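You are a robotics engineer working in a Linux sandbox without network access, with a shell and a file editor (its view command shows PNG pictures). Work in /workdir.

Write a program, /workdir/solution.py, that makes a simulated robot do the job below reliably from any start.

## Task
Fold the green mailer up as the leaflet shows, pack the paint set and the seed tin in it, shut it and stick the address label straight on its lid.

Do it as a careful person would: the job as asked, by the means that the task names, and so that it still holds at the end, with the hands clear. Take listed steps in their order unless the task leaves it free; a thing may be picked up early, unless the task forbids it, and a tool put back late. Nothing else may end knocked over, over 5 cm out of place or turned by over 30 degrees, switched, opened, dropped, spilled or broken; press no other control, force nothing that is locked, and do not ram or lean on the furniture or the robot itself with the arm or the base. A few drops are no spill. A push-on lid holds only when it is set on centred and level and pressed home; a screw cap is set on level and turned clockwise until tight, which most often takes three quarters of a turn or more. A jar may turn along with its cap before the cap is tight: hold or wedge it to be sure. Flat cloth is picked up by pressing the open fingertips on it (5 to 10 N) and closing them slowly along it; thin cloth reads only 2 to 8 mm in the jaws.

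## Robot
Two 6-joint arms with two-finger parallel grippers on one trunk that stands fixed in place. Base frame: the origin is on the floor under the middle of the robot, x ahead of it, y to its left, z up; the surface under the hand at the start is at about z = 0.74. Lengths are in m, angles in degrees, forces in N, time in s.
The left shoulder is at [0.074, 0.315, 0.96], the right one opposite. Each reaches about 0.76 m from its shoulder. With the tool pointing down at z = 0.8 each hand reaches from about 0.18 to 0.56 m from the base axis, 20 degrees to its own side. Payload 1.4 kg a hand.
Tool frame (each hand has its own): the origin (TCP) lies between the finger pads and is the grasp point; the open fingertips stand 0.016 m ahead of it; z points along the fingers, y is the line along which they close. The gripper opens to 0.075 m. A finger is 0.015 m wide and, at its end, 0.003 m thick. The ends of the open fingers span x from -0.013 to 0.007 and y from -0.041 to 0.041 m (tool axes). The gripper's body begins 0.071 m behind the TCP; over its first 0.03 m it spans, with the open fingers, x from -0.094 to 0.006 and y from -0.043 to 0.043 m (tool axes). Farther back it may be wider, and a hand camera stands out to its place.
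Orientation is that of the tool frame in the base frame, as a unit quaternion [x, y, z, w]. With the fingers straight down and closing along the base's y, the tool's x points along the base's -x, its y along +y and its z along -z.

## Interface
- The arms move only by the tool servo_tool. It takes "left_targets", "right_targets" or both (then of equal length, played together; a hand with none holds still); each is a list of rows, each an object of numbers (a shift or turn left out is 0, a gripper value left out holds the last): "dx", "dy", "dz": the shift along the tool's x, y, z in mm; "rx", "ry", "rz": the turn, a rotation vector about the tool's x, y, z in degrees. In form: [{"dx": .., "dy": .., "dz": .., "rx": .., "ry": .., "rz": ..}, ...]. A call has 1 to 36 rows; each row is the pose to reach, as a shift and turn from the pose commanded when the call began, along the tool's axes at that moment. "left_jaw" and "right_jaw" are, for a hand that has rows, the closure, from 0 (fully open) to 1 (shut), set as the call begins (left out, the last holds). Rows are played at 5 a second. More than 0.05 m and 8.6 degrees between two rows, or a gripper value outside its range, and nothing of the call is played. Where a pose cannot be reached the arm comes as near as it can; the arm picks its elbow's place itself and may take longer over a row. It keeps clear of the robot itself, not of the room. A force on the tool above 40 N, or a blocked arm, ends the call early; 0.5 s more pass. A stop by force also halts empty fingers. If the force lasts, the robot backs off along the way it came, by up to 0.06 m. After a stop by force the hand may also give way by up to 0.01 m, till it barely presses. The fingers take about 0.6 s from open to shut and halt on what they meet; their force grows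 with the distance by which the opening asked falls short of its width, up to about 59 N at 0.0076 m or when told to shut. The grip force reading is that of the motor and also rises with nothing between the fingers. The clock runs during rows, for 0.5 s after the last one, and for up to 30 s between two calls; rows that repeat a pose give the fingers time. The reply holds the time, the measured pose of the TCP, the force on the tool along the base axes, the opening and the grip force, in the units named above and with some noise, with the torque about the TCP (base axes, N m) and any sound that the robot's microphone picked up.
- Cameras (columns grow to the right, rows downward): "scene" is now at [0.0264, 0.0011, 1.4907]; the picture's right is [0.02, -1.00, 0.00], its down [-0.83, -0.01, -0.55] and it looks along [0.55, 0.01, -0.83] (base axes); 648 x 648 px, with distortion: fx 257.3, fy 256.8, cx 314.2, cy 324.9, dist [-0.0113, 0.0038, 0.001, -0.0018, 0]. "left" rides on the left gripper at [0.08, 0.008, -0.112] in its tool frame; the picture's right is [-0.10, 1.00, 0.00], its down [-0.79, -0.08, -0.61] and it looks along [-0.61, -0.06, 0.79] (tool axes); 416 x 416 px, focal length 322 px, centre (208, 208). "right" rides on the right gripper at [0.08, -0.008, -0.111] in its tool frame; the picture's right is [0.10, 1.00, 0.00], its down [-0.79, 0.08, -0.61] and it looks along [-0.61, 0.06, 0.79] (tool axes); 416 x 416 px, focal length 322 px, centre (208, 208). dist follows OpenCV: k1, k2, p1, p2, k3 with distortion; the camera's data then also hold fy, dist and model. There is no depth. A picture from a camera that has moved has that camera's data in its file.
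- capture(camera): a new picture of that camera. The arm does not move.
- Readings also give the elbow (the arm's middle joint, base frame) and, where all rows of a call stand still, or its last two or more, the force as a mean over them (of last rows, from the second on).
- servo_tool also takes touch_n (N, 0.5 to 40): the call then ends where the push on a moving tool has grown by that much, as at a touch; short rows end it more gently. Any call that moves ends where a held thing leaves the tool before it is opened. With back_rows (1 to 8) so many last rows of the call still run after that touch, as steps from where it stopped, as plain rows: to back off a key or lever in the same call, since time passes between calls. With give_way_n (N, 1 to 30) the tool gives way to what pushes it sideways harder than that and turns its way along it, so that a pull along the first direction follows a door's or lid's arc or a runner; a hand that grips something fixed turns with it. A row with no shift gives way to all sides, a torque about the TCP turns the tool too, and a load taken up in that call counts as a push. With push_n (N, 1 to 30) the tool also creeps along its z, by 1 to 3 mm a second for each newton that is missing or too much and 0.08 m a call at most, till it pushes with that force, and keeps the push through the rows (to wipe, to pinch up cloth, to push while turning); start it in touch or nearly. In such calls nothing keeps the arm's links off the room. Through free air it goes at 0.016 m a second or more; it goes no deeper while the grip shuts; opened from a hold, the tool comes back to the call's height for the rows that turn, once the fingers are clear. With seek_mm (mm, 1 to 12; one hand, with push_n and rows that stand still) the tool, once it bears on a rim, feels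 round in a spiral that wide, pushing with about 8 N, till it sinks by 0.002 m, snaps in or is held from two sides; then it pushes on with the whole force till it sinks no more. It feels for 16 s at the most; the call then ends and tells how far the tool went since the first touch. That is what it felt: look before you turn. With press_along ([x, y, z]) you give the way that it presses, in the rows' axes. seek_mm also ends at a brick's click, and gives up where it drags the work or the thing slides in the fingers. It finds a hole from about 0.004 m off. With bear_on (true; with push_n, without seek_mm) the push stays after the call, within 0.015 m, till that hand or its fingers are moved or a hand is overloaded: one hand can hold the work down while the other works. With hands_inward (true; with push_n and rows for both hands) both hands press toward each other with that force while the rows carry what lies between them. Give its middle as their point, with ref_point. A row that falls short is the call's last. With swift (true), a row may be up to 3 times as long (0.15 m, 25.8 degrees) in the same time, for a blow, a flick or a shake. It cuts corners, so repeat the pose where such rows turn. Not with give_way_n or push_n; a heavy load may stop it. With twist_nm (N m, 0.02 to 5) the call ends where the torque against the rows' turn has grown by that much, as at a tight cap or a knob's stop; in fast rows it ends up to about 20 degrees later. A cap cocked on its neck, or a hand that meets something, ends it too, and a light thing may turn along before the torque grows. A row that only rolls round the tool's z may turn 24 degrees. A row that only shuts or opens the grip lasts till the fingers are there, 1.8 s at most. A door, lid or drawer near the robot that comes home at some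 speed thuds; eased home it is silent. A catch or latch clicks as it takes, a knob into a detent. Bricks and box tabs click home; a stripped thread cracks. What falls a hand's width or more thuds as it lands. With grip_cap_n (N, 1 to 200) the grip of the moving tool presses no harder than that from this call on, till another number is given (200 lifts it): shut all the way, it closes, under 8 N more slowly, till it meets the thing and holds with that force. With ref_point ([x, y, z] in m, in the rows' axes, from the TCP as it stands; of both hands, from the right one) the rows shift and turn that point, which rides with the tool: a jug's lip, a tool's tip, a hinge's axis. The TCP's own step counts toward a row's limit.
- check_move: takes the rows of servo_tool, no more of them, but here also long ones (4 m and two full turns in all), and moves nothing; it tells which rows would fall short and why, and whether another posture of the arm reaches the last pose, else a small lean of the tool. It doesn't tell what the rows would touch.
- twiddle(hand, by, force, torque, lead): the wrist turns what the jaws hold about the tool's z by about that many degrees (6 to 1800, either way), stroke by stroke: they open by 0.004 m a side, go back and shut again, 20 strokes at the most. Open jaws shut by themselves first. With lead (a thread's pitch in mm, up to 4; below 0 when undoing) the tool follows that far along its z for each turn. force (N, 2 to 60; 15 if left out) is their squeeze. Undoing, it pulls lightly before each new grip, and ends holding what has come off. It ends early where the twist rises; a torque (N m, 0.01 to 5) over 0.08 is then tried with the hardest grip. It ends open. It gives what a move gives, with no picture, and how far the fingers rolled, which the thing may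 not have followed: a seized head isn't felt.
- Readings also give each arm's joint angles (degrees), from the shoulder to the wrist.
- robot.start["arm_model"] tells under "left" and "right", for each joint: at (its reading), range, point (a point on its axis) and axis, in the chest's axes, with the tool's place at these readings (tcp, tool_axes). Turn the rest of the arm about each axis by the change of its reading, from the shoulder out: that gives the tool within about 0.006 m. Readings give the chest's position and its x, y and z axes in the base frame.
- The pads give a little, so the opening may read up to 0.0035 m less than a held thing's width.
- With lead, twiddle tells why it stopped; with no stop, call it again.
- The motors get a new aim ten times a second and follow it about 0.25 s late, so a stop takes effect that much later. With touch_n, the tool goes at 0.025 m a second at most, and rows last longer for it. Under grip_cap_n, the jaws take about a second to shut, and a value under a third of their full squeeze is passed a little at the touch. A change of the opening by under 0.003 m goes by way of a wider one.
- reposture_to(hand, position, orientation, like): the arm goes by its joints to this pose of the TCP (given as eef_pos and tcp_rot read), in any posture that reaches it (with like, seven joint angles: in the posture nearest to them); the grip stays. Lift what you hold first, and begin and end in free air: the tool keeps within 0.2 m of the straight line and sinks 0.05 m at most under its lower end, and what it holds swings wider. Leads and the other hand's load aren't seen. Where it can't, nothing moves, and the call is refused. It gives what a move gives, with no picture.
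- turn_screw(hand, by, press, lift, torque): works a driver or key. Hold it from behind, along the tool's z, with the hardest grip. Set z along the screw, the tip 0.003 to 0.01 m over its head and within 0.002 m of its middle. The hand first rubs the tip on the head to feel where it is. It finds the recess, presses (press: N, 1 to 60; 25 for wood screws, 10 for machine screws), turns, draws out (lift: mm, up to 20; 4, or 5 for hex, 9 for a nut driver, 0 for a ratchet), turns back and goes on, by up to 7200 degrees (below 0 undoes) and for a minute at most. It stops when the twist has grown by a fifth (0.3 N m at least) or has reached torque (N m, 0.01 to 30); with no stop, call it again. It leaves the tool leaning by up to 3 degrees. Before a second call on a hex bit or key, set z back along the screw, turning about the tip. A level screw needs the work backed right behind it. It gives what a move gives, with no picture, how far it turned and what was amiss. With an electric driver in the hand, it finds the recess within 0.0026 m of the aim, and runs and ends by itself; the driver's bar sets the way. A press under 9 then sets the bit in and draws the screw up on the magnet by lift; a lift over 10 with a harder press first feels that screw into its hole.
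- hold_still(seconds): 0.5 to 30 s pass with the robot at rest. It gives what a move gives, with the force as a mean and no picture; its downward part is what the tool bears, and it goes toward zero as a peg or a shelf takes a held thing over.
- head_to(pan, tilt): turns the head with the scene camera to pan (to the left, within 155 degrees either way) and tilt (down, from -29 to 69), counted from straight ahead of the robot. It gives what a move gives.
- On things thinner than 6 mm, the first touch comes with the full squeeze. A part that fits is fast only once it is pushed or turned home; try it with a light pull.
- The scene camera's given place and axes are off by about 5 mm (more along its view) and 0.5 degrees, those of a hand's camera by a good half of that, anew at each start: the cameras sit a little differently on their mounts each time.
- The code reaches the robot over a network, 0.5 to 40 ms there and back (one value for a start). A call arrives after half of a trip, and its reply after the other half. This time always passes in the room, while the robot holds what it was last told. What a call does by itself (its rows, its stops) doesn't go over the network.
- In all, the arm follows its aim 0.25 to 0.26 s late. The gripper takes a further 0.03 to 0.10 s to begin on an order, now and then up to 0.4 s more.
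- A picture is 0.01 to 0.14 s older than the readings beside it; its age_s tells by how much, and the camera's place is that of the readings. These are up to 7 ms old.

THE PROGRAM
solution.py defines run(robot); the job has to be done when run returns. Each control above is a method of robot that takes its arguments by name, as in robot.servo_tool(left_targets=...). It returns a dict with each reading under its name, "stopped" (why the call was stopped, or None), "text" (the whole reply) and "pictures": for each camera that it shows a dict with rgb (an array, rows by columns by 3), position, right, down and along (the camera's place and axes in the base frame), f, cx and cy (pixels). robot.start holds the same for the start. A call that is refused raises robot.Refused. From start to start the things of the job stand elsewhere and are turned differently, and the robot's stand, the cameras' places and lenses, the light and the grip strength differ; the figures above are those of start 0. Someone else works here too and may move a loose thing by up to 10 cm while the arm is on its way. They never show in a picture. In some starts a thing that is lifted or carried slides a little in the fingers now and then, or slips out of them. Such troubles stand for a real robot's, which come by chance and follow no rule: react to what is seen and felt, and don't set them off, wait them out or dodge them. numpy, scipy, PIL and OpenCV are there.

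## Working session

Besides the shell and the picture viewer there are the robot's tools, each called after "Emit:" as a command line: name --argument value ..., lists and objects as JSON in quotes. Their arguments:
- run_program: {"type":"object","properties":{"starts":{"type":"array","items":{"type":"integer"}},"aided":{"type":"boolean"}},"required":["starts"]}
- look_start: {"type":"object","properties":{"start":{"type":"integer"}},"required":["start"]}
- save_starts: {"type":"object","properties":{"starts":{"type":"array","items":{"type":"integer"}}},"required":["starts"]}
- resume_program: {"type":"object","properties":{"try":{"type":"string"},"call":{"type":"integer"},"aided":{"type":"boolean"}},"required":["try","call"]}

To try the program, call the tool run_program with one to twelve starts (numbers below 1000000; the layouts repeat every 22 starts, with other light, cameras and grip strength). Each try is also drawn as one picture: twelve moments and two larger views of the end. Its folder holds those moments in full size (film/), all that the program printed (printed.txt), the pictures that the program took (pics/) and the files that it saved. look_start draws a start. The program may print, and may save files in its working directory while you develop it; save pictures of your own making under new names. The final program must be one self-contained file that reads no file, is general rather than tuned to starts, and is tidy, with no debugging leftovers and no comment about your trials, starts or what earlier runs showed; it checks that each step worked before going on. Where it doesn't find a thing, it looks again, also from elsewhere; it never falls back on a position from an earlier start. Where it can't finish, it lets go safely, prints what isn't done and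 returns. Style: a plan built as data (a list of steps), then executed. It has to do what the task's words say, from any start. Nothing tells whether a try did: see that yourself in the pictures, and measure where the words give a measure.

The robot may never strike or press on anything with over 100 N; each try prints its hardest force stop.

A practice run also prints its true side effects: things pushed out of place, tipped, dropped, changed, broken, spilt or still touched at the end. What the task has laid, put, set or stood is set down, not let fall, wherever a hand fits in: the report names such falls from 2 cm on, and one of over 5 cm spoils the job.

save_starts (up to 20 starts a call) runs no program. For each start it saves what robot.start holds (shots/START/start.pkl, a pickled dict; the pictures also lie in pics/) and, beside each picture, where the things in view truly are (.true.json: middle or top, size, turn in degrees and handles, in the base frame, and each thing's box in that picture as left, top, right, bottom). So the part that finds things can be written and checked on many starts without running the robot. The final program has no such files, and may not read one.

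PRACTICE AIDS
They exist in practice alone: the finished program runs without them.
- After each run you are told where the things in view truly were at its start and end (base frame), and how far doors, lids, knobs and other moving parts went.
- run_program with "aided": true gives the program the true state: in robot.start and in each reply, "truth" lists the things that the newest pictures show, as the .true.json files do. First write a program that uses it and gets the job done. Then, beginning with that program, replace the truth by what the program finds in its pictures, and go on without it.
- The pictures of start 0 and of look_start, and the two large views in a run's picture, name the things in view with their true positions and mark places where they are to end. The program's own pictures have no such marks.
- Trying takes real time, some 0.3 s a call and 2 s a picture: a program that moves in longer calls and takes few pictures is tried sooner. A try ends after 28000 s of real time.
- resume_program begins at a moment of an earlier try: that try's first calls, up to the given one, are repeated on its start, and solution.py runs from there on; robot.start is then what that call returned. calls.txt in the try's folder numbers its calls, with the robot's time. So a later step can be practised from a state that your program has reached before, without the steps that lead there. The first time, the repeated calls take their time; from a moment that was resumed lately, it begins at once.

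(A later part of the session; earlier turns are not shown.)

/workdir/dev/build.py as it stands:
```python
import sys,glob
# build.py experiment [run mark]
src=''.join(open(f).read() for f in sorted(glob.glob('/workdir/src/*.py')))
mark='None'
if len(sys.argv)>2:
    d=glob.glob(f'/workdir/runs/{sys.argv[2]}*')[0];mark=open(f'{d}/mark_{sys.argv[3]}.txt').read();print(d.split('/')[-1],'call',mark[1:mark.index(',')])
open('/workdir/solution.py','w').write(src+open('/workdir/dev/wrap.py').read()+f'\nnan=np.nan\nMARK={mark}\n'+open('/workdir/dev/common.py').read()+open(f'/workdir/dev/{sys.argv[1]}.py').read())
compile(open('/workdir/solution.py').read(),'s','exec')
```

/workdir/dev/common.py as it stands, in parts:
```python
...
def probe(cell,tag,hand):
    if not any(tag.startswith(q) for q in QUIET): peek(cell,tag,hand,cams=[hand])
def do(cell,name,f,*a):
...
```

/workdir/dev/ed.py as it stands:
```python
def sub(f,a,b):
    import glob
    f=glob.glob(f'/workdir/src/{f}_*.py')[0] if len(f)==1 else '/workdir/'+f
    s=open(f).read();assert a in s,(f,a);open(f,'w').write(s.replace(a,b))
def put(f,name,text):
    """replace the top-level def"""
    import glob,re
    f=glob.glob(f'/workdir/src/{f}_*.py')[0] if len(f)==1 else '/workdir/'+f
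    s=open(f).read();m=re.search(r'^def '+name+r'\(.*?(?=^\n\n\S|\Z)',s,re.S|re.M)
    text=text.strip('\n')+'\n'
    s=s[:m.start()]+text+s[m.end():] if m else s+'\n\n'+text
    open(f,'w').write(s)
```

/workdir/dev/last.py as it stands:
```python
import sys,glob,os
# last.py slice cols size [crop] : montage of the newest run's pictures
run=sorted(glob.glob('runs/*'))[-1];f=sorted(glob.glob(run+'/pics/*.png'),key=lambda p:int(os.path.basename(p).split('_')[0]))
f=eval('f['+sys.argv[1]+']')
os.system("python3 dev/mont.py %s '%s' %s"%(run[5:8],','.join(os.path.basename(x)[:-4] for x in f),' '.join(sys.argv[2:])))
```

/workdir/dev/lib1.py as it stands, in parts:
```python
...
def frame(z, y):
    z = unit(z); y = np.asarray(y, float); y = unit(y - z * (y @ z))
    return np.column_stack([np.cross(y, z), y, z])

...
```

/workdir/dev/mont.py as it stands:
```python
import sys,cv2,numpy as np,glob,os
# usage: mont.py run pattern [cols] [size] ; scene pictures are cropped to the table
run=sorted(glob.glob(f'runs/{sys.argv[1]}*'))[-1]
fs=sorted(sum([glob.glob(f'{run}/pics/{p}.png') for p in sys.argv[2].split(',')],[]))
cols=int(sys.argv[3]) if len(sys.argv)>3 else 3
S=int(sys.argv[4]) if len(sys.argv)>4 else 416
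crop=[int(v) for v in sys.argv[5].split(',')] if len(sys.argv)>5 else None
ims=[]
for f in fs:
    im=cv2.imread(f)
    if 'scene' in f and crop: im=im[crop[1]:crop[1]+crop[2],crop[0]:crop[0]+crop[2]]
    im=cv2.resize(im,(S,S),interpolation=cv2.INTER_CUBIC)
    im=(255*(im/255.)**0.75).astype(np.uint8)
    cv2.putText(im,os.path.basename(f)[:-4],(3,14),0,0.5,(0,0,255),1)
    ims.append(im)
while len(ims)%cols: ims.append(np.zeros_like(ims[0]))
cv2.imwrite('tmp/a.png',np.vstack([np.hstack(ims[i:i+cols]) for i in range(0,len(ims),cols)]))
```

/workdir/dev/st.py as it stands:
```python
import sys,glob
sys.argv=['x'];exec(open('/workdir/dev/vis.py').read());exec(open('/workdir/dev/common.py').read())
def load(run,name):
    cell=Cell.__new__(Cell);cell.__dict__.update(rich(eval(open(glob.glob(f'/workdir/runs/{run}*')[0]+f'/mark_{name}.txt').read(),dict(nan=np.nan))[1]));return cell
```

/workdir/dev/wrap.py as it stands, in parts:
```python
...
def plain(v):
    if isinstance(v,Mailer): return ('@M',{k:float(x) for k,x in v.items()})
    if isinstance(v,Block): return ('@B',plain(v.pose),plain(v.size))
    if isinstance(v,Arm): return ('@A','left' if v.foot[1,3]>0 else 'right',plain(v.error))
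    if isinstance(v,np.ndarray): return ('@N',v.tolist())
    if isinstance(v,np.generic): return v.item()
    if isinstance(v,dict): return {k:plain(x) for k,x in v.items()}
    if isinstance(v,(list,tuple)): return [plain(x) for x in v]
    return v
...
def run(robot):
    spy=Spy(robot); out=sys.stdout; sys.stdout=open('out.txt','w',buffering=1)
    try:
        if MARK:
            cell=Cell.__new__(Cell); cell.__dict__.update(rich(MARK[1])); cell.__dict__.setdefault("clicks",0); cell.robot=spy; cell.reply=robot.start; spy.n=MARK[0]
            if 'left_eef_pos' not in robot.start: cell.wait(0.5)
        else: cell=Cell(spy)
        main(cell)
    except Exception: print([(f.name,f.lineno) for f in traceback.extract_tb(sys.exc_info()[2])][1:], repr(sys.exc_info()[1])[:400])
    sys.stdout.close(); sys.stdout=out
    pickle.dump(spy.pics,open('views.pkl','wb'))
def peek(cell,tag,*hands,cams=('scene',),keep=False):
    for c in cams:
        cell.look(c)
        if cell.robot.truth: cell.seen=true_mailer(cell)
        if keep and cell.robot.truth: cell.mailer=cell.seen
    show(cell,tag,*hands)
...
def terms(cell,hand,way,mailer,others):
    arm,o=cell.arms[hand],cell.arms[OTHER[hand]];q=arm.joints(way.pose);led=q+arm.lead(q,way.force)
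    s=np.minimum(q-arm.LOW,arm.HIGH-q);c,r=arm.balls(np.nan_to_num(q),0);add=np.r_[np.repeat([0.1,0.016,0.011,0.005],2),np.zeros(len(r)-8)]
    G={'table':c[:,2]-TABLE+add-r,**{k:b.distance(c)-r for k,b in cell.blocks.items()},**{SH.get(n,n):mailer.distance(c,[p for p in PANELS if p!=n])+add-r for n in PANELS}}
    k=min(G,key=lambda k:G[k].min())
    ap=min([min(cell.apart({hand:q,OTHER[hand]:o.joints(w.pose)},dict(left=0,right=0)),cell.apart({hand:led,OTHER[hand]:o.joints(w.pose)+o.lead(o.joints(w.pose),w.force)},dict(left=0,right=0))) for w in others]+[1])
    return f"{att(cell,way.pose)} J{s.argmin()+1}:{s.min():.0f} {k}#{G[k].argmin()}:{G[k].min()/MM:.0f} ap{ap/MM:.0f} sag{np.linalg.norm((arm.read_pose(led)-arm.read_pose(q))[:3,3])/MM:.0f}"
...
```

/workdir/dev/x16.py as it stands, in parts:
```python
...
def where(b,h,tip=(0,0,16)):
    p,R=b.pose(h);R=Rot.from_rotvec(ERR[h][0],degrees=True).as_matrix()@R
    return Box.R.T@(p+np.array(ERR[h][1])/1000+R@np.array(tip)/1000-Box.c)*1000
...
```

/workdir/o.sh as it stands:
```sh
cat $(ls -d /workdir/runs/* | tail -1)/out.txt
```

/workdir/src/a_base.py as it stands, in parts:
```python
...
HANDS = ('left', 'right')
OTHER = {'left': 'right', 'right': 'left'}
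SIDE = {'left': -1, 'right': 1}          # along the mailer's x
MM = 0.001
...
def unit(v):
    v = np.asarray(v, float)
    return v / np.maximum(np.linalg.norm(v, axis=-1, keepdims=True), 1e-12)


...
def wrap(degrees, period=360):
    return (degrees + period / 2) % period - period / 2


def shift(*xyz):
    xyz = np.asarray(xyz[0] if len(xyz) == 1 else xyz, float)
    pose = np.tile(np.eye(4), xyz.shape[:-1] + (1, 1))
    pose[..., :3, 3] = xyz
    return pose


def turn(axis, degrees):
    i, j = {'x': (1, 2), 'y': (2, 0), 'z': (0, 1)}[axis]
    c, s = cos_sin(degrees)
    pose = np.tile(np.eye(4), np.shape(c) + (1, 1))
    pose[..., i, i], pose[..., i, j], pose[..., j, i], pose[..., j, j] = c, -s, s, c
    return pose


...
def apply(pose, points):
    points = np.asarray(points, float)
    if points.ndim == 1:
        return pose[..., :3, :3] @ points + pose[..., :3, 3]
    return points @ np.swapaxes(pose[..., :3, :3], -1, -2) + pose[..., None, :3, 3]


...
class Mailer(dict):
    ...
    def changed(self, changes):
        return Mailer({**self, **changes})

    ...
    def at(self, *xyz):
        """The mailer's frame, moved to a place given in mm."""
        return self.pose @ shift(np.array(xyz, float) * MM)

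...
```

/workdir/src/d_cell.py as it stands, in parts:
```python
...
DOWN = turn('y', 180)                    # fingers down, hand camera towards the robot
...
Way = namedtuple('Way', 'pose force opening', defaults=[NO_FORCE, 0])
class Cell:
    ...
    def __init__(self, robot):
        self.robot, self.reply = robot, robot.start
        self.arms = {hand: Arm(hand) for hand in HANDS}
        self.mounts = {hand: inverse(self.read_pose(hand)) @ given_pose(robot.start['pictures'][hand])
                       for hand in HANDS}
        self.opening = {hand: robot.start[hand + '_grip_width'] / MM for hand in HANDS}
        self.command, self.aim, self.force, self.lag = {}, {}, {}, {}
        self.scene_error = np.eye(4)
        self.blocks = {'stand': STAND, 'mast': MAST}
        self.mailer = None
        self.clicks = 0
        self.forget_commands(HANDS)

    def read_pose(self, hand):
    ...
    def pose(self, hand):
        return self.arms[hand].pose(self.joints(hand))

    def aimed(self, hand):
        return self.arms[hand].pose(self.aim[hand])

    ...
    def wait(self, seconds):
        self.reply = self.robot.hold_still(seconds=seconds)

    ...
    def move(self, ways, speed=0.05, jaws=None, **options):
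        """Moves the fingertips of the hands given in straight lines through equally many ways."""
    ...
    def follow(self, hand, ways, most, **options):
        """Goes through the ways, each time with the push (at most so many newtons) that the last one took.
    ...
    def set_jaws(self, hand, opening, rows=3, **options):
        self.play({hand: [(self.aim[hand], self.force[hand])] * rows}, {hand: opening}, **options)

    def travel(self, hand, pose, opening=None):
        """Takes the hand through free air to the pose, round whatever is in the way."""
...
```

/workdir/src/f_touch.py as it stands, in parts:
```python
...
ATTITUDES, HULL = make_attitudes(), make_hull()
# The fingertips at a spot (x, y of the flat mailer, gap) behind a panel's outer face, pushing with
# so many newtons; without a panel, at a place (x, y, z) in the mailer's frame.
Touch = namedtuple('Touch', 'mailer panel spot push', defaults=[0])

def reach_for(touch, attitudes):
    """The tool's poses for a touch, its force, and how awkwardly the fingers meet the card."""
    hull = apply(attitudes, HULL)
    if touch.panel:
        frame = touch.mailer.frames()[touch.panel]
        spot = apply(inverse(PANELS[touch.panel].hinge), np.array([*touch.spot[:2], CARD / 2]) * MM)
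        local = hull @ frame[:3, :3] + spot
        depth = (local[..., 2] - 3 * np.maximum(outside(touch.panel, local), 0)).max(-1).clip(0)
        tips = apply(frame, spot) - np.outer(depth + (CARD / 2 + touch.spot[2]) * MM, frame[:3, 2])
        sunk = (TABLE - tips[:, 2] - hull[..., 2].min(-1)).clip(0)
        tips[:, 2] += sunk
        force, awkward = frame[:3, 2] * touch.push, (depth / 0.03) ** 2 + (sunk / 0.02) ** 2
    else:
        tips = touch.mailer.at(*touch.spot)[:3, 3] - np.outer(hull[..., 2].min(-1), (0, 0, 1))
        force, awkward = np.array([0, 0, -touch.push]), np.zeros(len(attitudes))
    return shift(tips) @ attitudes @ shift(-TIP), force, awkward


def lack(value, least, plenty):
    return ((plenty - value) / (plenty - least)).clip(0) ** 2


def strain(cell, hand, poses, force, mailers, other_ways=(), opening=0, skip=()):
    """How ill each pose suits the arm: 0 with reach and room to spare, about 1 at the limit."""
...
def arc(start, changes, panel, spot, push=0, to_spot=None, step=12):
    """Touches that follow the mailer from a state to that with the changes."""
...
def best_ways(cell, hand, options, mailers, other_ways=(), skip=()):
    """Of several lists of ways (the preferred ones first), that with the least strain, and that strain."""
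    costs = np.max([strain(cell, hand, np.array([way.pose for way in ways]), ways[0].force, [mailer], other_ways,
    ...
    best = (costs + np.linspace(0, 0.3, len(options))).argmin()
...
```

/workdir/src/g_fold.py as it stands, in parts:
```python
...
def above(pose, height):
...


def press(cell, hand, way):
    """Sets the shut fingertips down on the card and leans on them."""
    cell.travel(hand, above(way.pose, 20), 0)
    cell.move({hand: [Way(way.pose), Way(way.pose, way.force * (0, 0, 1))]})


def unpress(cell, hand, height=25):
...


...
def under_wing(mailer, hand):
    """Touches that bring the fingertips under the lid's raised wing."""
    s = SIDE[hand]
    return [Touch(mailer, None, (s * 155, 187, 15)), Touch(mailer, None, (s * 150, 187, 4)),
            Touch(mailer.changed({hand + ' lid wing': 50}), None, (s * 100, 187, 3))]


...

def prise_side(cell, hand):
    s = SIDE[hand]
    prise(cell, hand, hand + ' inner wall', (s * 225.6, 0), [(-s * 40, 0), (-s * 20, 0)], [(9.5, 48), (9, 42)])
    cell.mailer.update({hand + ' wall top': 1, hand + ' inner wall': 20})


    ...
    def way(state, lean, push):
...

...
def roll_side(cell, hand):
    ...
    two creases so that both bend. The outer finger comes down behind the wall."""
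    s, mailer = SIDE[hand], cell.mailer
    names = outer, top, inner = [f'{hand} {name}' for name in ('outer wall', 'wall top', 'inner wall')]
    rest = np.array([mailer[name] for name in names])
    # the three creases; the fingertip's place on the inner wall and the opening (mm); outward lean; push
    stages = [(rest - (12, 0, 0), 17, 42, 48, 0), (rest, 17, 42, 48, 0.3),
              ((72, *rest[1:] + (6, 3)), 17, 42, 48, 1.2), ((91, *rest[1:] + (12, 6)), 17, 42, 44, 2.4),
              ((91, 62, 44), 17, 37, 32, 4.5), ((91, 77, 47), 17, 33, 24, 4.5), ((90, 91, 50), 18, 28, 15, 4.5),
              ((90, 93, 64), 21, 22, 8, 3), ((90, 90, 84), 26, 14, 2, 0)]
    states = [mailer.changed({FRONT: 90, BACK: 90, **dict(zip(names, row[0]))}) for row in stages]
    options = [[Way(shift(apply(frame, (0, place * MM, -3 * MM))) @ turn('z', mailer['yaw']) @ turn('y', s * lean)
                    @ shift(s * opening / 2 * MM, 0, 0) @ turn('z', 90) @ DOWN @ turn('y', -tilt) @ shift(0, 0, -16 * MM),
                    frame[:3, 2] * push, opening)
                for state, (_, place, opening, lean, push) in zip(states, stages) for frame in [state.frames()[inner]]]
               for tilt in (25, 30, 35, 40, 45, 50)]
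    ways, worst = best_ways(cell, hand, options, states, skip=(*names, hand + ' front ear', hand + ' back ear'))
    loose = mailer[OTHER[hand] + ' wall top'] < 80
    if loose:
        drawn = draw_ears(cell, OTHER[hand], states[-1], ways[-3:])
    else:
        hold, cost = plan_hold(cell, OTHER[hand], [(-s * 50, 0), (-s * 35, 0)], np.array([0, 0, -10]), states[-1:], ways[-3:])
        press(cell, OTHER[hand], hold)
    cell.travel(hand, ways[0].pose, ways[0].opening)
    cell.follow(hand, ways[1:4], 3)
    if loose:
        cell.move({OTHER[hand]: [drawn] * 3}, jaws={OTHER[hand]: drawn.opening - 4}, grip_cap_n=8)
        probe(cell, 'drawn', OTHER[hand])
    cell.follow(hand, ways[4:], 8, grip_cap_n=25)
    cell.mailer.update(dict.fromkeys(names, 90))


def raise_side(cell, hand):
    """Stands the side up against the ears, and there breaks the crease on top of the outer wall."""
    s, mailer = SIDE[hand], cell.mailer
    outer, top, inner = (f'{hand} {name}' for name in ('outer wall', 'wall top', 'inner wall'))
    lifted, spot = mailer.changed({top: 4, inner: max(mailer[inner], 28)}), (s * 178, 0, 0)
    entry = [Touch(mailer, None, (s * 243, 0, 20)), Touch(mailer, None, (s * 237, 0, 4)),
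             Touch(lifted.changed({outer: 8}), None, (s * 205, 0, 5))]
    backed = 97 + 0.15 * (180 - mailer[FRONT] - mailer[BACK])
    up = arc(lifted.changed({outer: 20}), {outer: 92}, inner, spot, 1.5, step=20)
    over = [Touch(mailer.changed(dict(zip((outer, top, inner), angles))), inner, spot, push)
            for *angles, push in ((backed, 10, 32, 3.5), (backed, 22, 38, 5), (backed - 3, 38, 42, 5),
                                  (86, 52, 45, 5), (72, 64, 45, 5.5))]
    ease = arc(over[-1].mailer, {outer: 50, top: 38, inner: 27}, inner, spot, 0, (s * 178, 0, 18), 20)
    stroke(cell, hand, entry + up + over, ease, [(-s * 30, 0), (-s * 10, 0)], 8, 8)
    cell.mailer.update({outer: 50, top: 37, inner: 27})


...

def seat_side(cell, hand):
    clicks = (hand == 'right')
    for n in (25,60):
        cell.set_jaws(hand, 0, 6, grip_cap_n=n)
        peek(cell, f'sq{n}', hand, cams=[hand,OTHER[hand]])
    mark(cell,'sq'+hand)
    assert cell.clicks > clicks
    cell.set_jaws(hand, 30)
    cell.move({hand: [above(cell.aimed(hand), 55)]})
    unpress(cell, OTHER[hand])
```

View /workdir/tmp/a.png

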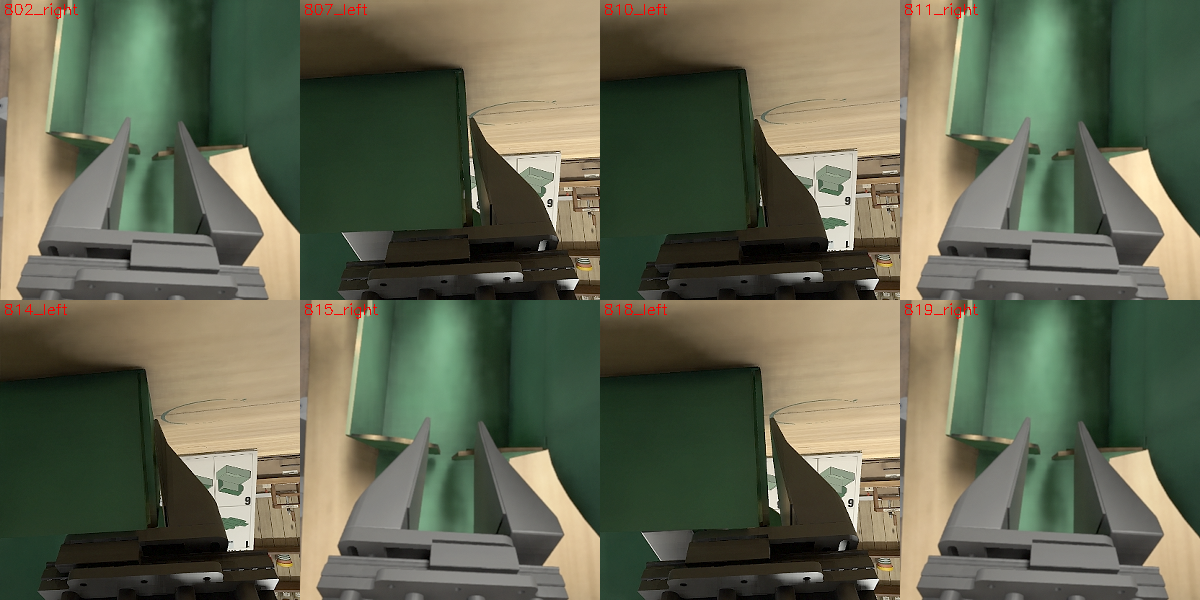

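```bash
cd /workdir && cat > dev/f11.py <<'EOF'
QUIET=['a']
def press_ridge(cell,hand):
    s,mailer=SIDE[hand],cell.mailer
    options=[[Way(mailer.at(s*87,0,67)@turn('z',90-90*s+swing)@turn('y',lean)@DOWN@shift(19*MM,0,0),np.array([0,0,-18.]),20)]
       for lean in (40,35,45,30,25) for swing in (0,-s*20,-s*35)]
    (way,),worst=best_ways(cell,hand,options,[mailer],[Way(cell.aimed(OTHER[hand]))],[f'{hand} {n}' for n in ('outer wall','wall top','inner wall','front ear','back ear')])
    cell.travel(hand,above(way.pose,20),way.opening)
    for n in (2,6,10,14,18,21):
        cell.move({hand:[Way(way.pose,way.force*n/18)]*2})
        peek(cell,f'p{n}',hand,cams=[hand,'scene'])
        if cell.clicks: break
    unpress(cell,hand)
def main(cell):
  h='left';s=-1
  cell.set_jaws(h,30)
  cell.move({h:[above(cell.aimed(h),75)]})
  press_ridge(cell,h)
  mark(cell,'pressed')
  do(cell,'off',unpress,'right')
EOF
python3 dev/build.py f11 055 sq2 && python3 dev/fake.py | grep -v ' #[0-9]* '
```

```text
055_start16 call 756
best 0 0.9 [lean40@180 cam@-0]
     misfit
 cpu 3
```

Emit:
resume_program --try "055_start16" --call 756 --aided true

```text
start 16: the program ran to its end; ended at 1106 s after 21 calls; force stops 0; side effects: none; picture: runs/056_start16/film.png
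truly, at the start (base frame, m): green mailer middle [0.44, 0.021, 0.741], turned -94.0 degrees; paint set middle [0.459, 0.448, 0.758], turned 6.0 degrees; green mailer inside top [0.444, 0.021, 0.743], turned -94.0 degrees; seed tin middle [0.468, 0.358, 0.758], turned 6.0 degrees; address label middle [0.467, -0.293, 0.815], turned -100.0 degrees; green mailer left front ear middle [0.36, 0.141, 0.741], turned to -0.0 degrees (shut 90.0, open 0.0); green mailer left wall top middle [0.45, 0.181, 0.741], turned to 0.0 degrees (shut 90.0, open 0.0); green mailer left inner wall middle [0.452, 0.215, 0.741], turned to 0.0 degrees (shut 90.0, open 0.0); green mailer left outer wall middle [0.447, 0.146, 0.741], turned to -0.0 degrees (shut 90.0, open 0.0); green mailer front wall middle [0.352, 0.026, 0.741], turned to 0.0 degrees (shut 90.0, open 0.0); green mailer left back ear middle [0.533, 0.13, 0.741], turned to 0.0 degrees (shut 90.0, open 0.0); label feeder middle [0.511, -0.301, 0.777], turned -100.0 degrees; gift board middle [0.464, 0.4, 0.744], turned 6.0 degrees; green mailer back wall middle [0.528, 0.016, 0.741], turned to -0.0 degrees (shut 90.0, open 0.0); green mailer right inner wall middle [0.428, -0.173, 0.741], turned to 0.0 degrees (shut 90.0, open 0.0); green mailer right front ear middle [0.346, -0.088, 0.741], turned to -0.0 degrees (shut 90.0, open 0.0)
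truly, at the end (base frame, m): green mailer middle [0.417, 0.005, 0.741], turned -96.0 degrees; paint set middle [0.459, 0.448, 0.758], turned 6.0 degrees; green mailer inside top [0.421, 0.005, 0.743], turned -96.0 degrees; seed tin middle [0.468, 0.358, 0.758], turned 6.0 degrees; address label middle [0.467, -0.293, 0.815], turned -100.0 degrees; green mailer right lid wing middle [0.468, -0.106, 0.86], turned to -1.1 degrees (shut 90.0, open 0.0); green mailer left lid wing middle [0.479, 0.103, 0.86], turned to 22.4 degrees (shut 90.0, open 0.0); green mailer left wall top middle [0.426, 0.095, 0.805], turned to 81.5 degrees (shut 90.0, open 0.0); green mailer tuck flap middle [0.48, -0.001, 0.942], turned to 0.0 degrees (shut 90.0, open 0.0); green mailer right inner wall middle [0.398, -0.187, 0.751], turned to 17.0 degrees (shut 90.0, open 0.0); green mailer right front ear middle [0.375, -0.082, 0.774], turned to 87.9 degrees (shut 90.0, open 0.0); green mailer left front ear middle [0.393, 0.098, 0.774], turned to 89.5 degrees (shut 90.0, open 0.0); green mailer left outer wall middle [0.427, 0.098, 0.773], turned to 89.6 degrees (shut 90.0, open 0.0); green mailer right back ear middle [0.441, -0.091, 0.773], turned to 83.2 degrees (shut 90.0, open 0.0); green mailer right wall top middle [0.401, -0.154, 0.742], turned to -1.1 degrees (shut 90.0, open 0.0); green mailer left inner wall middle [0.426, 0.091, 0.775], turned to 97.8 degrees (shut 90.0, open 0.0)
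truly, parts that move: green mailer left front ear turns from 90 (shut) to 0 (open) degrees: -0 at the start, -0 to 90 on the way, 89.5 at the end; green mailer left wall top turns from 90 (shut) to 0 (open) degrees: 0 at the start, 0 to 89.4 on the way, 81.5 at the end; green mailer left inner wall turns from 90 (shut) to 0 (open) degrees: 0 at the start, 0 to 109.2 on the way, 97.8 at the end; green mailer left outer wall turns from 90 (shut) to 0 (open) degrees: -0 at the start, -0 to 90.4 on the way, 89.6 at the end; green mailer front wall turns from 90 (shut) to 0 (open) degrees: 0 at the start, 0 to 85.4 on the way, 85.3 at the end; green mailer left back ear turns from 90 (shut) to 0 (open) degrees: 0 at the start, 0 to 0 on the way, 0 at the end; green mailer back wall turns from 90 (shut) to 0 (open) degrees: -0 at the start, -0 to 88 on the way, 87.7 at the end; green mailer right inner wall turns from 90 (shut) to 0 (open) degrees: 0 at the start, 0 to 17 on the way, 17 at the end
```

```bash
cd /workdir && sh o.sh && python3 dev/last.py -7: 4 300 200,200,260
```

```text
best 0 0.9 [lean40@180 cam@-0]
   sound 1098.0 heard: click, click
1098 #766 p2 l[-66,-3,68] e[-3,-3,-1] F[1.5,0.9,-2.3] w20 x=410 y=10 yaw=-96 F=85 Lfe=90 Lo=90 Lt=82 Li=98 Lw=22 Rfe=89 Rbe=84
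1100 #768 == pressed B=88
1106 #777 == off Ri=17
     misfit Lfe+7 Lt+8 Ri-5 tuck+4
```

View /workdir/tmp/a.png

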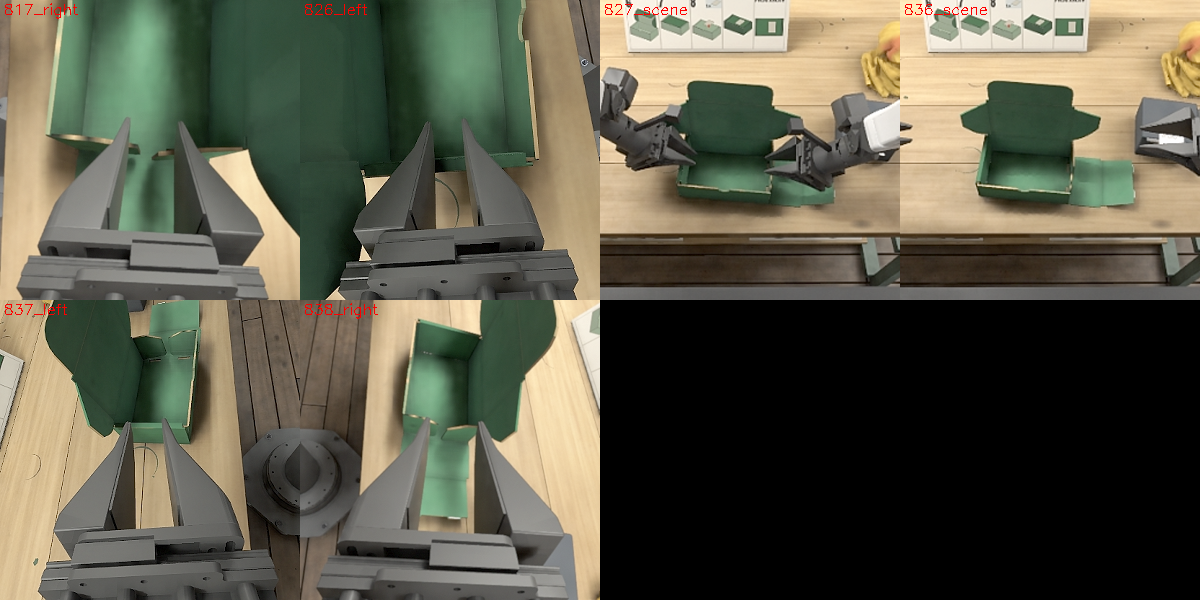

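```bash
cd /workdir && cat > tmp/e.py <<'EOF'
exec(open('dev/ed.py').read())
put('g','seat_side','''
def seat_side(cell, hand):
    """The fingers' backs press on the top of the folded side till its tabs click into their slots."""
    s, mailer, clicks = SIDE[hand], cell.mailer, cell.clicks
    options = [[Way(mailer.at(s * 87, 0, 67) @ turn('z', 90 - 90 * s - s * swing) @ turn('y', lean) @ DOWN @ shift(19 * MM, 0, 0),
                    np.array([0, 0, -14]), 20)] for lean in (40, 35, 45, 30, 25) for swing in (0, 20, 35)]
    (way,), worst = best_ways(cell, hand, options, [mailer], skip=side_panels(hand))
    cell.travel(hand, above(way.pose, 20), way.opening)
    cell.move({hand: [Way(way.pose), way, way]}, speed=0.025)
    cell.wait(3)
    probe(cell, 'ridge', hand)
    unpress(cell, hand)
    if cell.clicks > clicks:
        cell.locked.add(hand)
''')
sub('g','''    cell.follow(hand, ways[4:], 8, grip_cap_n=25)
''','''    cell.follow(hand, ways[4:], 8, grip_cap_n=25)
    cell.set_jaws(hand, 0, 6, grip_cap_n=60)
    cell.wait(10)
    probe(cell, 'squeezed', hand)
    cell.set_jaws(hand, 30)
    unpress(cell, hand, 70)
    unpress(cell, OTHER[hand])
''')
sub('g',"((90, 93, 64), 21, 22, 8, 3), ((90, 90, 84), 26, 14, 2, 0)]","((90, 93, 64), 21, 22, 8, 3), ((90, 90, 72), 26, 20, 2, 0), ((90, 90, 72), 46, 28, 2, 0)]")
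sub('g',"skip=(*names, hand + ' front ear', hand + ' back ear'))","skip=side_panels(hand))")
sub('g','''def prise_side(''','''def side_panels(hand):
    return [f'{hand} {name}' for name in ('outer wall', 'wall top', 'inner wall', 'front ear', 'back ear')]


def prise_side(''')
sub('d',"        self.clicks = 0\n","        self.clicks = 0\n        self.locked = set()\n")
sub('dev/wrap.py','cell.__dict__.setdefault("clicks",0);','cell.__dict__.setdefault("clicks",0); cell.locked=set(cell.__dict__.get("locked",[]));')
sub('dev/wrap.py','(list,tuple)): return','(list,tuple,set)): return')
EOF
python3 tmp/e.py; cat > dev/f11.py <<'EOF'
QUIET=['a']
def main(cell):
    do(cell,'sleft',seat_side,'left')
    h='right'
    QUIET.append('f')
    do(cell,'r'+h,raise_side,h)
    QUIET.pop()
    assert cell.mailer[h+' outer wall']>30
    do(cell,'o'+h,roll_side,h)
    do(cell,'s'+h,seat_side,h)
EOF
python3 dev/build.py f11 056 off && python3 dev/fake.py | grep -v ' #[0-9]* '
```

```text
056_start16 call 777
best 9 1.7 [lean30@180 cam@-0]
     misfit
   hold0 0.7 [lean30@-112 cam@-104] J3:57 lid#31:12 ap52 sag89
raise_side strain 0.71 hold [lean30@-112 cam@-104] [-30.  -0.] push [lean30@-68 cam@-164] [lean30@-22 cam@-146]
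     misfit
best 2 0.08 [lean35@-87 cam@-91]
     misfit
best 0 99.0 [lean40@-0 cam@180]
[('main', 1429), ('do', 1413), ('seat_side', 1282), ('travel', 777)] Trouble('the right hand cannot reach')
 cpu 19
```

```bash
cd /workdir && cat > tmp/t.py <<'EOF'
exec(open('dev/st.py').read())
cell=load('056','off');m=cell.mailer
print({k:round(v) for k,v in m.items()})
for x,y,yaw in ((410,10,-96),(410,0,-90),(350,0,-90),(450,0,-90)):
  m.update(x=x,y=y,yaw=yaw)
  for hand in HANDS:
    s=SIDE[hand]
    slope=ATTITUDES[:,:3,:3]@unit((-22,0,23)); along=ATTITUDES[:,:3,:3]@unit((-23,0,-22))
    A=ATTITUDES[(slope[:,2]<-0.82)&(s*along[:,0]>0.55)]
    P=m.at(s*87,0,67)@A@shift(19*MM,0,0)
    c=strain(cell,hand,P,np.array([0,0,-12]),[m],skip=side_panels(hand))
    print(x,hand,len(A),[(round(c[i],1),terms(cell,hand,Way(P[i],np.array([0,0,-12])),m,[])) for i in np.argsort(c)[:2]])
EOF
python3 tmp/t.py
```

```text
{'x': 410, 'y': 11, 'yaw': -95, 'left front ear': 97, 'left back ear': 94, 'left outer wall': 90, 'left wall top': 90, 'left inner wall': 96, 'right front ear': 86, 'right back ear': 82, 'right outer wall': 1, 'right wall top': 1, 'right inner wall': 12, 'left lid wing': 21, 'front wall': 85, 'back wall': 88, 'right lid wing': -2, 'lid': -1, 'tuck flap': 4}
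410 left 239 [(np.float64(0.2), '[lean60@-167 cam@-34] J6:22 Lt#6:14 ap1000 sag66'), (np.float64(0.2), '[lean50@-165 cam@-27] J6:24 Lt#6:15 ap1000 sag68')]
410 right 239 [(np.float64(0.2), '[lean60@-0 cam@-131] J6:23 feeder#30:19 ap1000 sag63'), (np.float64(0.2), '[lean50@-0 cam@-138] J6:26 Rw#23:15 ap1000 sag66')]
410 left 239 [(np.float64(0.3), '[lean50@-165 cam@-42] J6:28 Lw#22:14 ap1000 sag69'), (np.float64(0.4), '[lean70@180 cam@-38] J5:14 Lw#14:13 ap1000 sag64')]
410 right 239 [(np.float64(0.2), '[lean40@-0 cam@-161] J6:22 Rw#23:17 ap1000 sag66'), (np.float64(0.2), '[lean50@-15 cam@-138] J6:31 feeder#30:21 ap1000 sag68')]
350 left 239 [(np.float64(0.2), '[lean50@-165 cam@-42] J6:25 Lw#22:14 ap1000 sag63'), (np.float64(0.4), '[lean60@180 cam@-49] J5:24 Lw#14:10 ap1000 sag57')]
350 right 239 [(np.float64(0.1), '[lean60@-0 cam@-131] J5:24 Ri#18:20 ap1000 sag55'), (np.float64(0.1), '[lean60@-0 cam@-152] J6:19 Ri#18:22 ap1000 sag57')]
450 left 239 [(np.float64(0.4), '[lean50@-165 cam@-42] J6:29 Lw#22:14 ap1000 sag74'), (np.float64(0.4), '[lean50@-165 cam@-27] J6:14 Lo#6:15 ap1000 sag77')]
450 right 239 [(np.float64(0.3), '[lean40@-0 cam@-161] J6:24 Rw#23:17 ap1000 sag71'), (np.float64(0.3), '[lean20@-0 cam@-164] J6:20 Rw#23:14 ap1000 sag66')]
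```

```bash
cd /workdir && cat > tmp/e.py <<'EOF'
exec(open('dev/ed.py').read())
sub('g','''    options = [[Way(mailer.at(s * 87, 0, 67) @ turn('z', 90 - 90 * s - s * swing) @ turn('y', lean) @ DOWN @ shift(19 * MM, 0, 0),
                    np.array([0, 0, -14]), 20)] for lean in (40, 35, 45, 30, 25) for swing in (0, 20, 35)]
''','''    level, across = -apply(ATTITUDES, unit((-1, 0, 1)))[:, 2], s * apply(ATTITUDES, unit((-1, 0, -1)))[:, 0]
    options = [[Way(mailer.at(s * 87, 0, 67) @ ATTITUDES[i] @ shift(19 * MM, 0, 0), np.array([0, 0, -12]))]
               for i in np.argsort(-level - across) if level[i] > 0.85 and across[i] > 0.6]
''')
sub('g',"cell.travel(hand, above(way.pose, 20), way.opening)\n    cell.move({hand: [Way(way.pose), way, way]}","cell.travel(hand, above(way.pose, 20), 0)\n    cell.move({hand: [Way(way.pose), way, way]}")
EOF
python3 tmp/e.py;python3 dev/build.py f11 056 off && python3 dev/fake.py | grep -v ' #[0-9]* '
```

```text
056_start16 call 777
best 20 0.23 [lean50@-165 cam@-27]
     misfit
   hold0 0.7 [lean30@-112 cam@-104] J3:57 lid#31:12 ap52 sag89
raise_side strain 0.71 hold [lean30@-112 cam@-104] [-30.  -0.] push [lean30@-68 cam@-164] [lean30@-22 cam@-146]
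     misfit
best 2 0.08 [lean35@-87 cam@-91]
     misfit
best 74 0.17 [lean60@-0 cam@-131]
     misfit
 cpu 21
```

Emit:
resume_program --try "056_start16" --call 777 --aided true

```text
start 16: the program ran to its end; ended at 1170 s after 46 calls; force stops 1, the hardest at 40 N; side effects: none; picture: runs/057_start16/film.png
truly, at the start (base frame, m): green mailer middle [0.44, 0.021, 0.741], turned -94.0 degrees; paint set middle [0.459, 0.448, 0.758], turned 6.0 degrees; green mailer inside top [0.444, 0.021, 0.743], turned -94.0 degrees; seed tin middle [0.468, 0.358, 0.758], turned 6.0 degrees; address label middle [0.467, -0.293, 0.815], turned -100.0 degrees; green mailer left front ear middle [0.36, 0.141, 0.741], turned to -0.0 degrees (shut 90.0, open 0.0); green mailer left wall top middle [0.45, 0.181, 0.741], turned to 0.0 degrees (shut 90.0, open 0.0); green mailer left inner wall middle [0.452, 0.215, 0.741], turned to 0.0 degrees (shut 90.0, open 0.0); green mailer left outer wall middle [0.447, 0.146, 0.741], turned to -0.0 degrees (shut 90.0, open 0.0); green mailer front wall middle [0.352, 0.026, 0.741], turned to 0.0 degrees (shut 90.0, open 0.0); green mailer left back ear middle [0.533, 0.13, 0.741], turned to 0.0 degrees (shut 90.0, open 0.0); label feeder middle [0.511, -0.301, 0.777], turned -100.0 degrees; gift board middle [0.464, 0.4, 0.744], turned 6.0 degrees; green mailer back wall middle [0.528, 0.016, 0.741], turned to -0.0 degrees (shut 90.0, open 0.0); green mailer right inner wall middle [0.428, -0.173, 0.741], turned to 0.0 degrees (shut 90.0, open 0.0); green mailer right front ear middle [0.346, -0.088, 0.741], turned to -0.0 degrees (shut 90.0, open 0.0)
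truly, at the end (base frame, m): green mailer middle [0.418, 0.006, 0.741], turned -96.0 degrees; paint set middle [0.459, 0.448, 0.758], turned 6.0 degrees; green mailer inside top [0.422, 0.005, 0.743], turned -96.0 degrees; seed tin middle [0.468, 0.358, 0.758], turned 6.0 degrees; address label middle [0.467, -0.293, 0.815], turned -100.0 degrees; green mailer right lid wing middle [0.469, -0.105, 0.86], turned to -1.1 degrees (shut 90.0, open 0.0); green mailer left lid wing middle [0.48, 0.103, 0.86], turned to 22.4 degrees (shut 90.0, open 0.0); green mailer left wall top middle [0.427, 0.095, 0.805], turned to 83.3 degrees (shut 90.0, open 0.0); green mailer tuck flap middle [0.481, -0.001, 0.942], turned to 0.0 degrees (shut 90.0, open 0.0); green mailer right inner wall middle [0.399, -0.186, 0.751], turned to 18.3 degrees (shut 90.0, open 0.0); green mailer right front ear middle [0.376, -0.082, 0.774], turned to 87.8 degrees (shut 90.0, open 0.0); green mailer left front ear middle [0.393, 0.099, 0.774], turned to 89.5 degrees (shut 90.0, open 0.0); green mailer right back ear middle [0.442, -0.09, 0.773], turned to 83.1 degrees (shut 90.0, open 0.0); green mailer left outer wall middle [0.427, 0.099, 0.773], turned to 89.6 degrees (shut 90.0, open 0.0); green mailer right wall top middle [0.403, -0.154, 0.742], turned to -0.7 degrees (shut 90.0, open 0.0); green mailer left inner wall middle [0.427, 0.092, 0.774], turned to 96.0 degrees (shut 90.0, open 0.0)
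truly, parts that move: green mailer left front ear turns from 90 (shut) to 0 (open) degrees: -0 at the start, -0 to 89.8 on the way, 89.5 at the end; green mailer left wall top turns from 90 (shut) to 0 (open) degrees: 0 at the start, 0 to 83.9 on the way, 83.3 at the end; green mailer left inner wall turns from 90 (shut) to 0 (open) degrees: 0 at the start, 0 to 97.8 on the way, 96 at the end; green mailer left outer wall turns from 90 (shut) to 0 (open) degrees: -0 at the start, -0 to 90.2 on the way, 89.6 at the end; green mailer front wall turns from 90 (shut) to 0 (open) degrees: 0 at the start, 0 to 85.4 on the way, 85.2 at the end; green mailer left back ear turns from 90 (shut) to 0 (open) degrees: 0 at the start, 0 to 89.6 on the way, 89.5 at the end; green mailer back wall turns from 90 (shut) to 0 (open) degrees: -0 at the start, -0 to 87.7 on the way, 87.7 at the end; green mailer right inner wall turns from 90 (shut) to 0 (open) degrees: 0 at the start, 0 to 18.3 on the way, 18.3 at the end
```

```bash
cd /workdir && sh o.sh && python3 dev/last.py -8: 4 300 200,200,260
```

```text
best 20 0.23 [lean50@-165 cam@-27]
1115 #783 ridge l[-66,-4,67] e[-2,0,-4] F[0.3,-0.1,-12.3] w0 x=409 y=10 yaw=-96 F=85 B=88 Lfe=90 Lbe=90 Lo=90 Lt=84 Li=96 Lw=22 Rfe=88 Rbe=83
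1122 #792 == sleft Ri=17
     misfit Lfe+7 Lt+7 Ri-5
   hold0 0.7 [lean30@-112 cam@-104] J3:57 lid#31:12 ap52 sag89
raise_side strain 0.71 hold [lean30@-112 cam@-104] [-30.  -0.] push [lean30@-68 cam@-164] [lean30@-22 cam@-146]
JOLT row 4 (right hand): the force ['raise_side', 'stroke', 'follow', 'move']
1156 #810 dwelt r[223,0,7] e[18,1,-3] F[-10.0,5.9,-8.0] w0 
1170 #823 == rright 
     misfit Lfe+8 Lt+7 Rt+38 Ri-41
[('main', 1428)] AssertionError()
```

```bash
cd /workdir && cat > tmp/e.py <<'EOF'
exec(open('dev/ed.py').read())
sub('f','''at a place (x, y, z) in the mailer's frame.
Touch = namedtuple('Touch', 'mailer panel spot push', defaults=[0])''','''at a place (x, y, z) in the mailer's frame. With `wedge`, a
# direction (x, y) in that frame, the tips must lead the fingers along it to get under an edge.
Touch = namedtuple('Touch', 'mailer panel spot push wedge', defaults=[0, None])''')
sub('f','''    return shift(tips) @ attitudes''','''    if touch.wedge:
        ahead = np.where(hull[..., 2] > 18 * MM, hull @ (touch.mailer.pose[:3, :2] @ touch.wedge), -1).max(-1)
        awkward += lack(-ahead, 7 * MM, 18 * MM)
    return shift(tips) @ attitudes''')
sub('g',"None, (s * 100, 187, 3))]","None, (s * 100, 187, 3), wedge=(-s, 0))]")
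sub('g',"Touch(lifted.changed({outer: 8}), None, (s * 205, 0, 5))]","Touch(lifted.changed({outer: 4}), None, (s * 210, 0, 5), wedge=(-s, 0))]")
sub('g',"up = arc(lifted.changed({outer: 20}), {outer: 92}, inner, spot, 1.5, step=20)","up = arc(lifted.changed({outer: 14}), {outer: 92}, inner, (s * 198, 0, 0), 1.5, spot, 20)")
EOF
python3 tmp/e.py; sed -i "/sleft/d" dev/f11.py; python3 dev/build.py f11 056 off && python3 dev/fake.py | grep -v ' #[0-9]* '
```

```text
056_start16 call 777
   way2 0.7 [lean50@-30 cam@-168] J6:20 table#31:6 ap208 sag0
   hold0 0.7 [lean30@-112 cam@-104] J3:57 lid#31:12 ap52 sag89
raise_side strain 1.18 hold [lean30@-112 cam@-104] [-30.  -0.] push [lean30@-45 cam@-176] [lean40@-36 cam@-158] [lean30@-22 cam@-146]
     misfit
best 2 0.08 [lean35@-87 cam@-91]
     misfit
best 74 0.17 [lean60@-0 cam@-131]
     misfit
 cpu 18
```

Emit:
resume_program --try "056_start16" --call 777 --aided true

```text
start 16: the program ran to its end; ended at 1243 s after 120 calls; force stops 1, the hardest at 40 N; side effects: none; picture: runs/058_start16/film.png
truly, at the start (base frame, m): green mailer middle [0.44, 0.021, 0.741], turned -94.0 degrees; paint set middle [0.459, 0.448, 0.758], turned 6.0 degrees; green mailer inside top [0.444, 0.021, 0.743], turned -94.0 degrees; seed tin middle [0.468, 0.358, 0.758], turned 6.0 degrees; address label middle [0.467, -0.293, 0.815], turned -100.0 degrees; green mailer left front ear middle [0.36, 0.141, 0.741], turned to -0.0 degrees (shut 90.0, open 0.0); green mailer left wall top middle [0.45, 0.181, 0.741], turned to 0.0 degrees (shut 90.0, open 0.0); green mailer left inner wall middle [0.452, 0.215, 0.741], turned to 0.0 degrees (shut 90.0, open 0.0); green mailer left outer wall middle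 [0.447, 0.146, 0.741], turned to -0.0 degrees (shut 90.0, open 0.0); green mailer front wall middle [0.352, 0.026, 0.741], turned to 0.0 degrees (shut 90.0, open 0.0); green mailer left back ear middle [0.533, 0.13, 0.741], turned to 0.0 degrees (shut 90.0, open 0.0); label feeder middle [0.511, -0.301, 0.777], turned -100.0 degrees; gift board middle [0.464, 0.4, 0.744], turned 6.0 degrees; green mailer back wall middle [0.528, 0.016, 0.741], turned to -0.0 degrees (shut 90.0, open 0.0); green mailer right inner wall middle [0.428, -0.173, 0.741], turned to 0.0 degrees (shut 90.0, open 0.0); green mailer right front ear middle [0.346, -0.088, 0.741], turned to -0.0 degrees (shut 90.0, open 0.0)
truly, at the end (base frame, m): green mailer middle [0.418, 0.013, 0.741], turned -95.0 degrees; paint set middle [0.459, 0.448, 0.758], turned 6.0 degrees; green mailer inside top [0.422, 0.013, 0.743], turned -95.0 degrees; seed tin middle [0.468, 0.358, 0.758], turned 6.0 degrees; address label middle [0.467, -0.293, 0.815], turned -100.0 degrees; green mailer right lid wing middle [0.469, -0.097, 0.86], turned to -1.1 degrees (shut 90.0, open 0.0); green mailer left lid wing middle [0.479, 0.111, 0.86], turned to 22.4 degrees (shut 90.0, open 0.0); green mailer right wall top middle [0.409, -0.077, 0.805], turned to 80.1 degrees (shut 90.0, open 0.0); green mailer left wall top middle [0.426, 0.103, 0.805], turned to 81.9 degrees (shut 90.0, open 0.0); green mailer tuck flap middle [0.481, 0.007, 0.942], turned to 0.0 degrees (shut 90.0, open 0.0); green mailer right outer wall middle [0.409, -0.08, 0.773], turned to 89.6 degrees (shut 90.0, open 0.0); green mailer right front ear middle [0.375, -0.073, 0.774], turned to 89.5 degrees (shut 90.0, open 0.0); green mailer right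 inner wall middle [0.41, -0.073, 0.775], turned to 99.2 degrees (shut 90.0, open 0.0); green mailer left front ear middle [0.392, 0.106, 0.774], turned to 89.5 degrees (shut 90.0, open 0.0); green mailer right back ear middle [0.442, -0.08, 0.773], turned to 89.5 degrees (shut 90.0, open 0.0); green mailer left outer wall middle [0.426, 0.106, 0.773], turned to 89.6 degrees (shut 90.0, open 0.0)
truly, parts that move: green mailer left front ear turns from 90 (shut) to 0 (open) degrees: -0 at the start, -0 to 89.5 on the way, 89.5 at the end; green mailer left wall top turns from 90 (shut) to 0 (open) degrees: 0 at the start, 0 to 81.9 on the way, 81.9 at the end; green mailer left inner wall turns from 90 (shut) to 0 (open) degrees: 0 at the start, 0 to 97.8 on the way, 97.4 at the end; green mailer left outer wall turns from 90 (shut) to 0 (open) degrees: -0 at the start, -0 to 89.6 on the way, 89.6 at the end; green mailer front wall turns from 90 (shut) to 0 (open) degrees: 0 at the start, 0 to 85.3 on the way, 84.3 at the end; green mailer left back ear turns from 90 (shut) to 0 (open) degrees: 0 at the start, 0 to 89.5 on the way, 89.5 at the end; green mailer back wall turns from 90 (shut) to 0 (open) degrees: -0 at the start, -0 to 87.7 on the way, 87.6 at the end; green mailer right inner wall turns from 90 (shut) to 0 (open) degrees: 0 at the start, 0 to 108.4 on the way, 99.2 at the end
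```

```bash
cd /workdir && sh o.sh && python3 dev/last.py -8: 4 300 200,200,260
```

```text
   way2 0.7 [lean50@-30 cam@-168] J6:20 table#31:6 ap208 sag0
   hold0 0.7 [lean30@-112 cam@-104] J3:57 lid#31:12 ap52 sag89
raise_side strain 1.18 hold [lean30@-112 cam@-104] [-30.  -0.] push [lean30@-45 cam@-176] [lean40@-36 cam@-158] [lean30@-22 cam@-146]
JOLT row 5 (right hand): the force ['raise_side', 'stroke', 'follow', 'move']
1151 #815 dwelt r[96,-1,70] e[3,0,-2] F[-0.9,0.1,-7.1] w0 x=410 y=11 yaw=-95 F=85 Lfe=90 Lo=90 Lt=81 Li=98 Rfe=86 Rbe=87 Ro=68 Rt=77 Ri=34
1165 #828 == rright Lw=22 Rbe=84 Ro=48 Rt=44 Ri=23
     misfit Lfe+8 Lt+9 Rt-7 Ri+6
best 2 0.07 [lean35@-87 cam@-91]
1182 #839 f r[146,-2,57] e[-1,-1,0] F[0.1,0.1,0.3] w42 y=16 B=88 Lbe=90
1183 #842 f r[112,-2,64] e[-1,-1,0] F[-1.0,1.0,-1.1] w42 Rbe=88 Ro=72 Rt=51
1184 #845 f r[88,-3,56] e[1,-2,-4] F[0.2,-0.1,-1.6] w42 Rfe=90 Rbe=90 Ro=90 Rt=67 Ri=28
1185 #848 f r[92,-4,52] e[7,-2,-5] F[-0.5,1.3,-5.7] w37 Ro=88 Rt=92 Ri=35
1186 #851 f r[92,-2,50] e[6,-1,-4] F[2.1,0.8,-5.2] w34 Rt=96 Ri=44
1188 #854 f r[93,-2,48] e[6,-1,-2] F[3.5,0.8,-4.2] w30 Ri=57
1188 #857 f r[90,-1,46] e[3,0,0] F[3.5,0.7,-2.2] w22 Ri=65
1190 #860 f r[83,1,45] e[-3,3,3] F[0.3,0.3,-0.2] w20 Ri=61
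1192 #863 f r[79,4,28] e[-5,6,5] F[0.4,-0.3,-0.4] w28 
1204 #867 squeezed r[85,4,27] e[1,6,5] F[-1.4,0.5,-2.3] w9 Ro=90 Rt=72 Ri=108
1224 #882 == oright y=18 Rt=76 Ri=103
     misfit Lfe+5 Lt+8 Rfe+6 Rt+14 tuck+5
best 74 0.18 [lean60@-0 cam@-131]
   sound 1231.2 heard: click, click
1235 #888 ridge r[66,-11,73] e[0,-1,-1] F[0.3,0.4,-12.8] w0 Rt=80 Ri=99
1242 #897 == sright 
     misfit Lfe+6 Lt+8 Rfe+5 Rbe+10 Rt+10
```

```bash
cd /workdir && ls runs | tail -3 && ls runs/058_start16/mark_* && grep -n "wedge" src/*.py | head && python3 dev/last.py -3: 3 400 200,200,260 && python3 - <<'EOF'
import json
T=json.load(open('/workdir/shots/16/pics/000_scene.true.json'))
for t in T['things']:
    if 'mailer ' not in t['name'] or 'inside' in t['name'] or t['name'].endswith(' lid'): print(t)
print([k for k in T if k!='things'])
EOF
```

```text
056_start16
057_start16
058_start16
runs/058_start16/mark_oright.txt
runs/058_start16/mark_rright.txt
runs/058_start16/mark_sright.txt
src/f_touch.py:25:# so many newtons; without a panel, at a place (x, y, z) in the mailer's frame. With `wedge`, a
src/f_touch.py:27:Touch = namedtuple('Touch', 'mailer panel spot push wedge', defaults=[0, None])
src/f_touch.py:45:    if touch.wedge:
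src/f_touch.py:46:        ahead = np.where(hull[..., 2] > 18 * MM, hull @ (touch.mailer.pose[:3, :2] @ touch.wedge), -1).max(-1)
src/g_fold.py:72:            Touch(mailer.changed({hand + ' lid wing': 50}), None, (s * 100, 187, 3), wedge=(-s, 0))]
src/g_fold.py:204:             Touch(lifted.changed({outer: 4}), None, (s * 210, 0, 5), wedge=(-s, 0))]
{'name': 'green mailer', 'centre': [0.44, 0.021, 0.741], 'size': [0.186, 0.113, 0.003], 'yaw': -94.0, 'tilt': 0, 'foot_top_z': [0.74, 0.743], 'box': [284, 308, 364, 359]}
{'name': 'paint set', 'centre': [0.459, 0.448, 0.758], 'size': [0.09, 0.034, 0.018], 'yaw': 6.0, 'tilt': 0, 'foot_top_z': [0.749, 0.767], 'box': [148, 291, 171, 324]}
{'name': 'green mailer inside', 'top': [0.444, 0.021, 0.743], 'size': [0.142, 0.086], 'yaw': -94.0}
{'name': 'seed tin', 'centre': [0.468, 0.358, 0.758], 'size': [0.05, 0.05, 0.018], 'yaw': 6.0, 'tilt': 0, 'foot_top_z': [0.749, 0.767], 'box': [184, 300, 204, 316]}
{'name': 'address label', 'centre': [0.467, -0.293, 0.815], 'size': [0.05, 0.076, 0.0], 'yaw': -100.0, 'tilt': 0, 'foot_top_z': [0.815, 0.816], 'box': [449, 305, 473, 337]}
{'name': 'label feeder', 'centre': [0.511, -0.301, 0.777], 'size': [0.12, 0.118, 0.075], 'yaw': -100.0, 'tilt': 0, 'foot_top_z': [0.74, 0.815], 'box': [426, 281, 487, 343]}
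{'name': 'gift board', 'centre': [0.464, 0.4, 0.744], 'size': [0.13, 0.18, 0.009], 'yaw': 6.0, 'tilt': 0, 'foot_top_z': [0.74, 0.749], 'box': [139, 289, 219, 333]}
['time_s']
```

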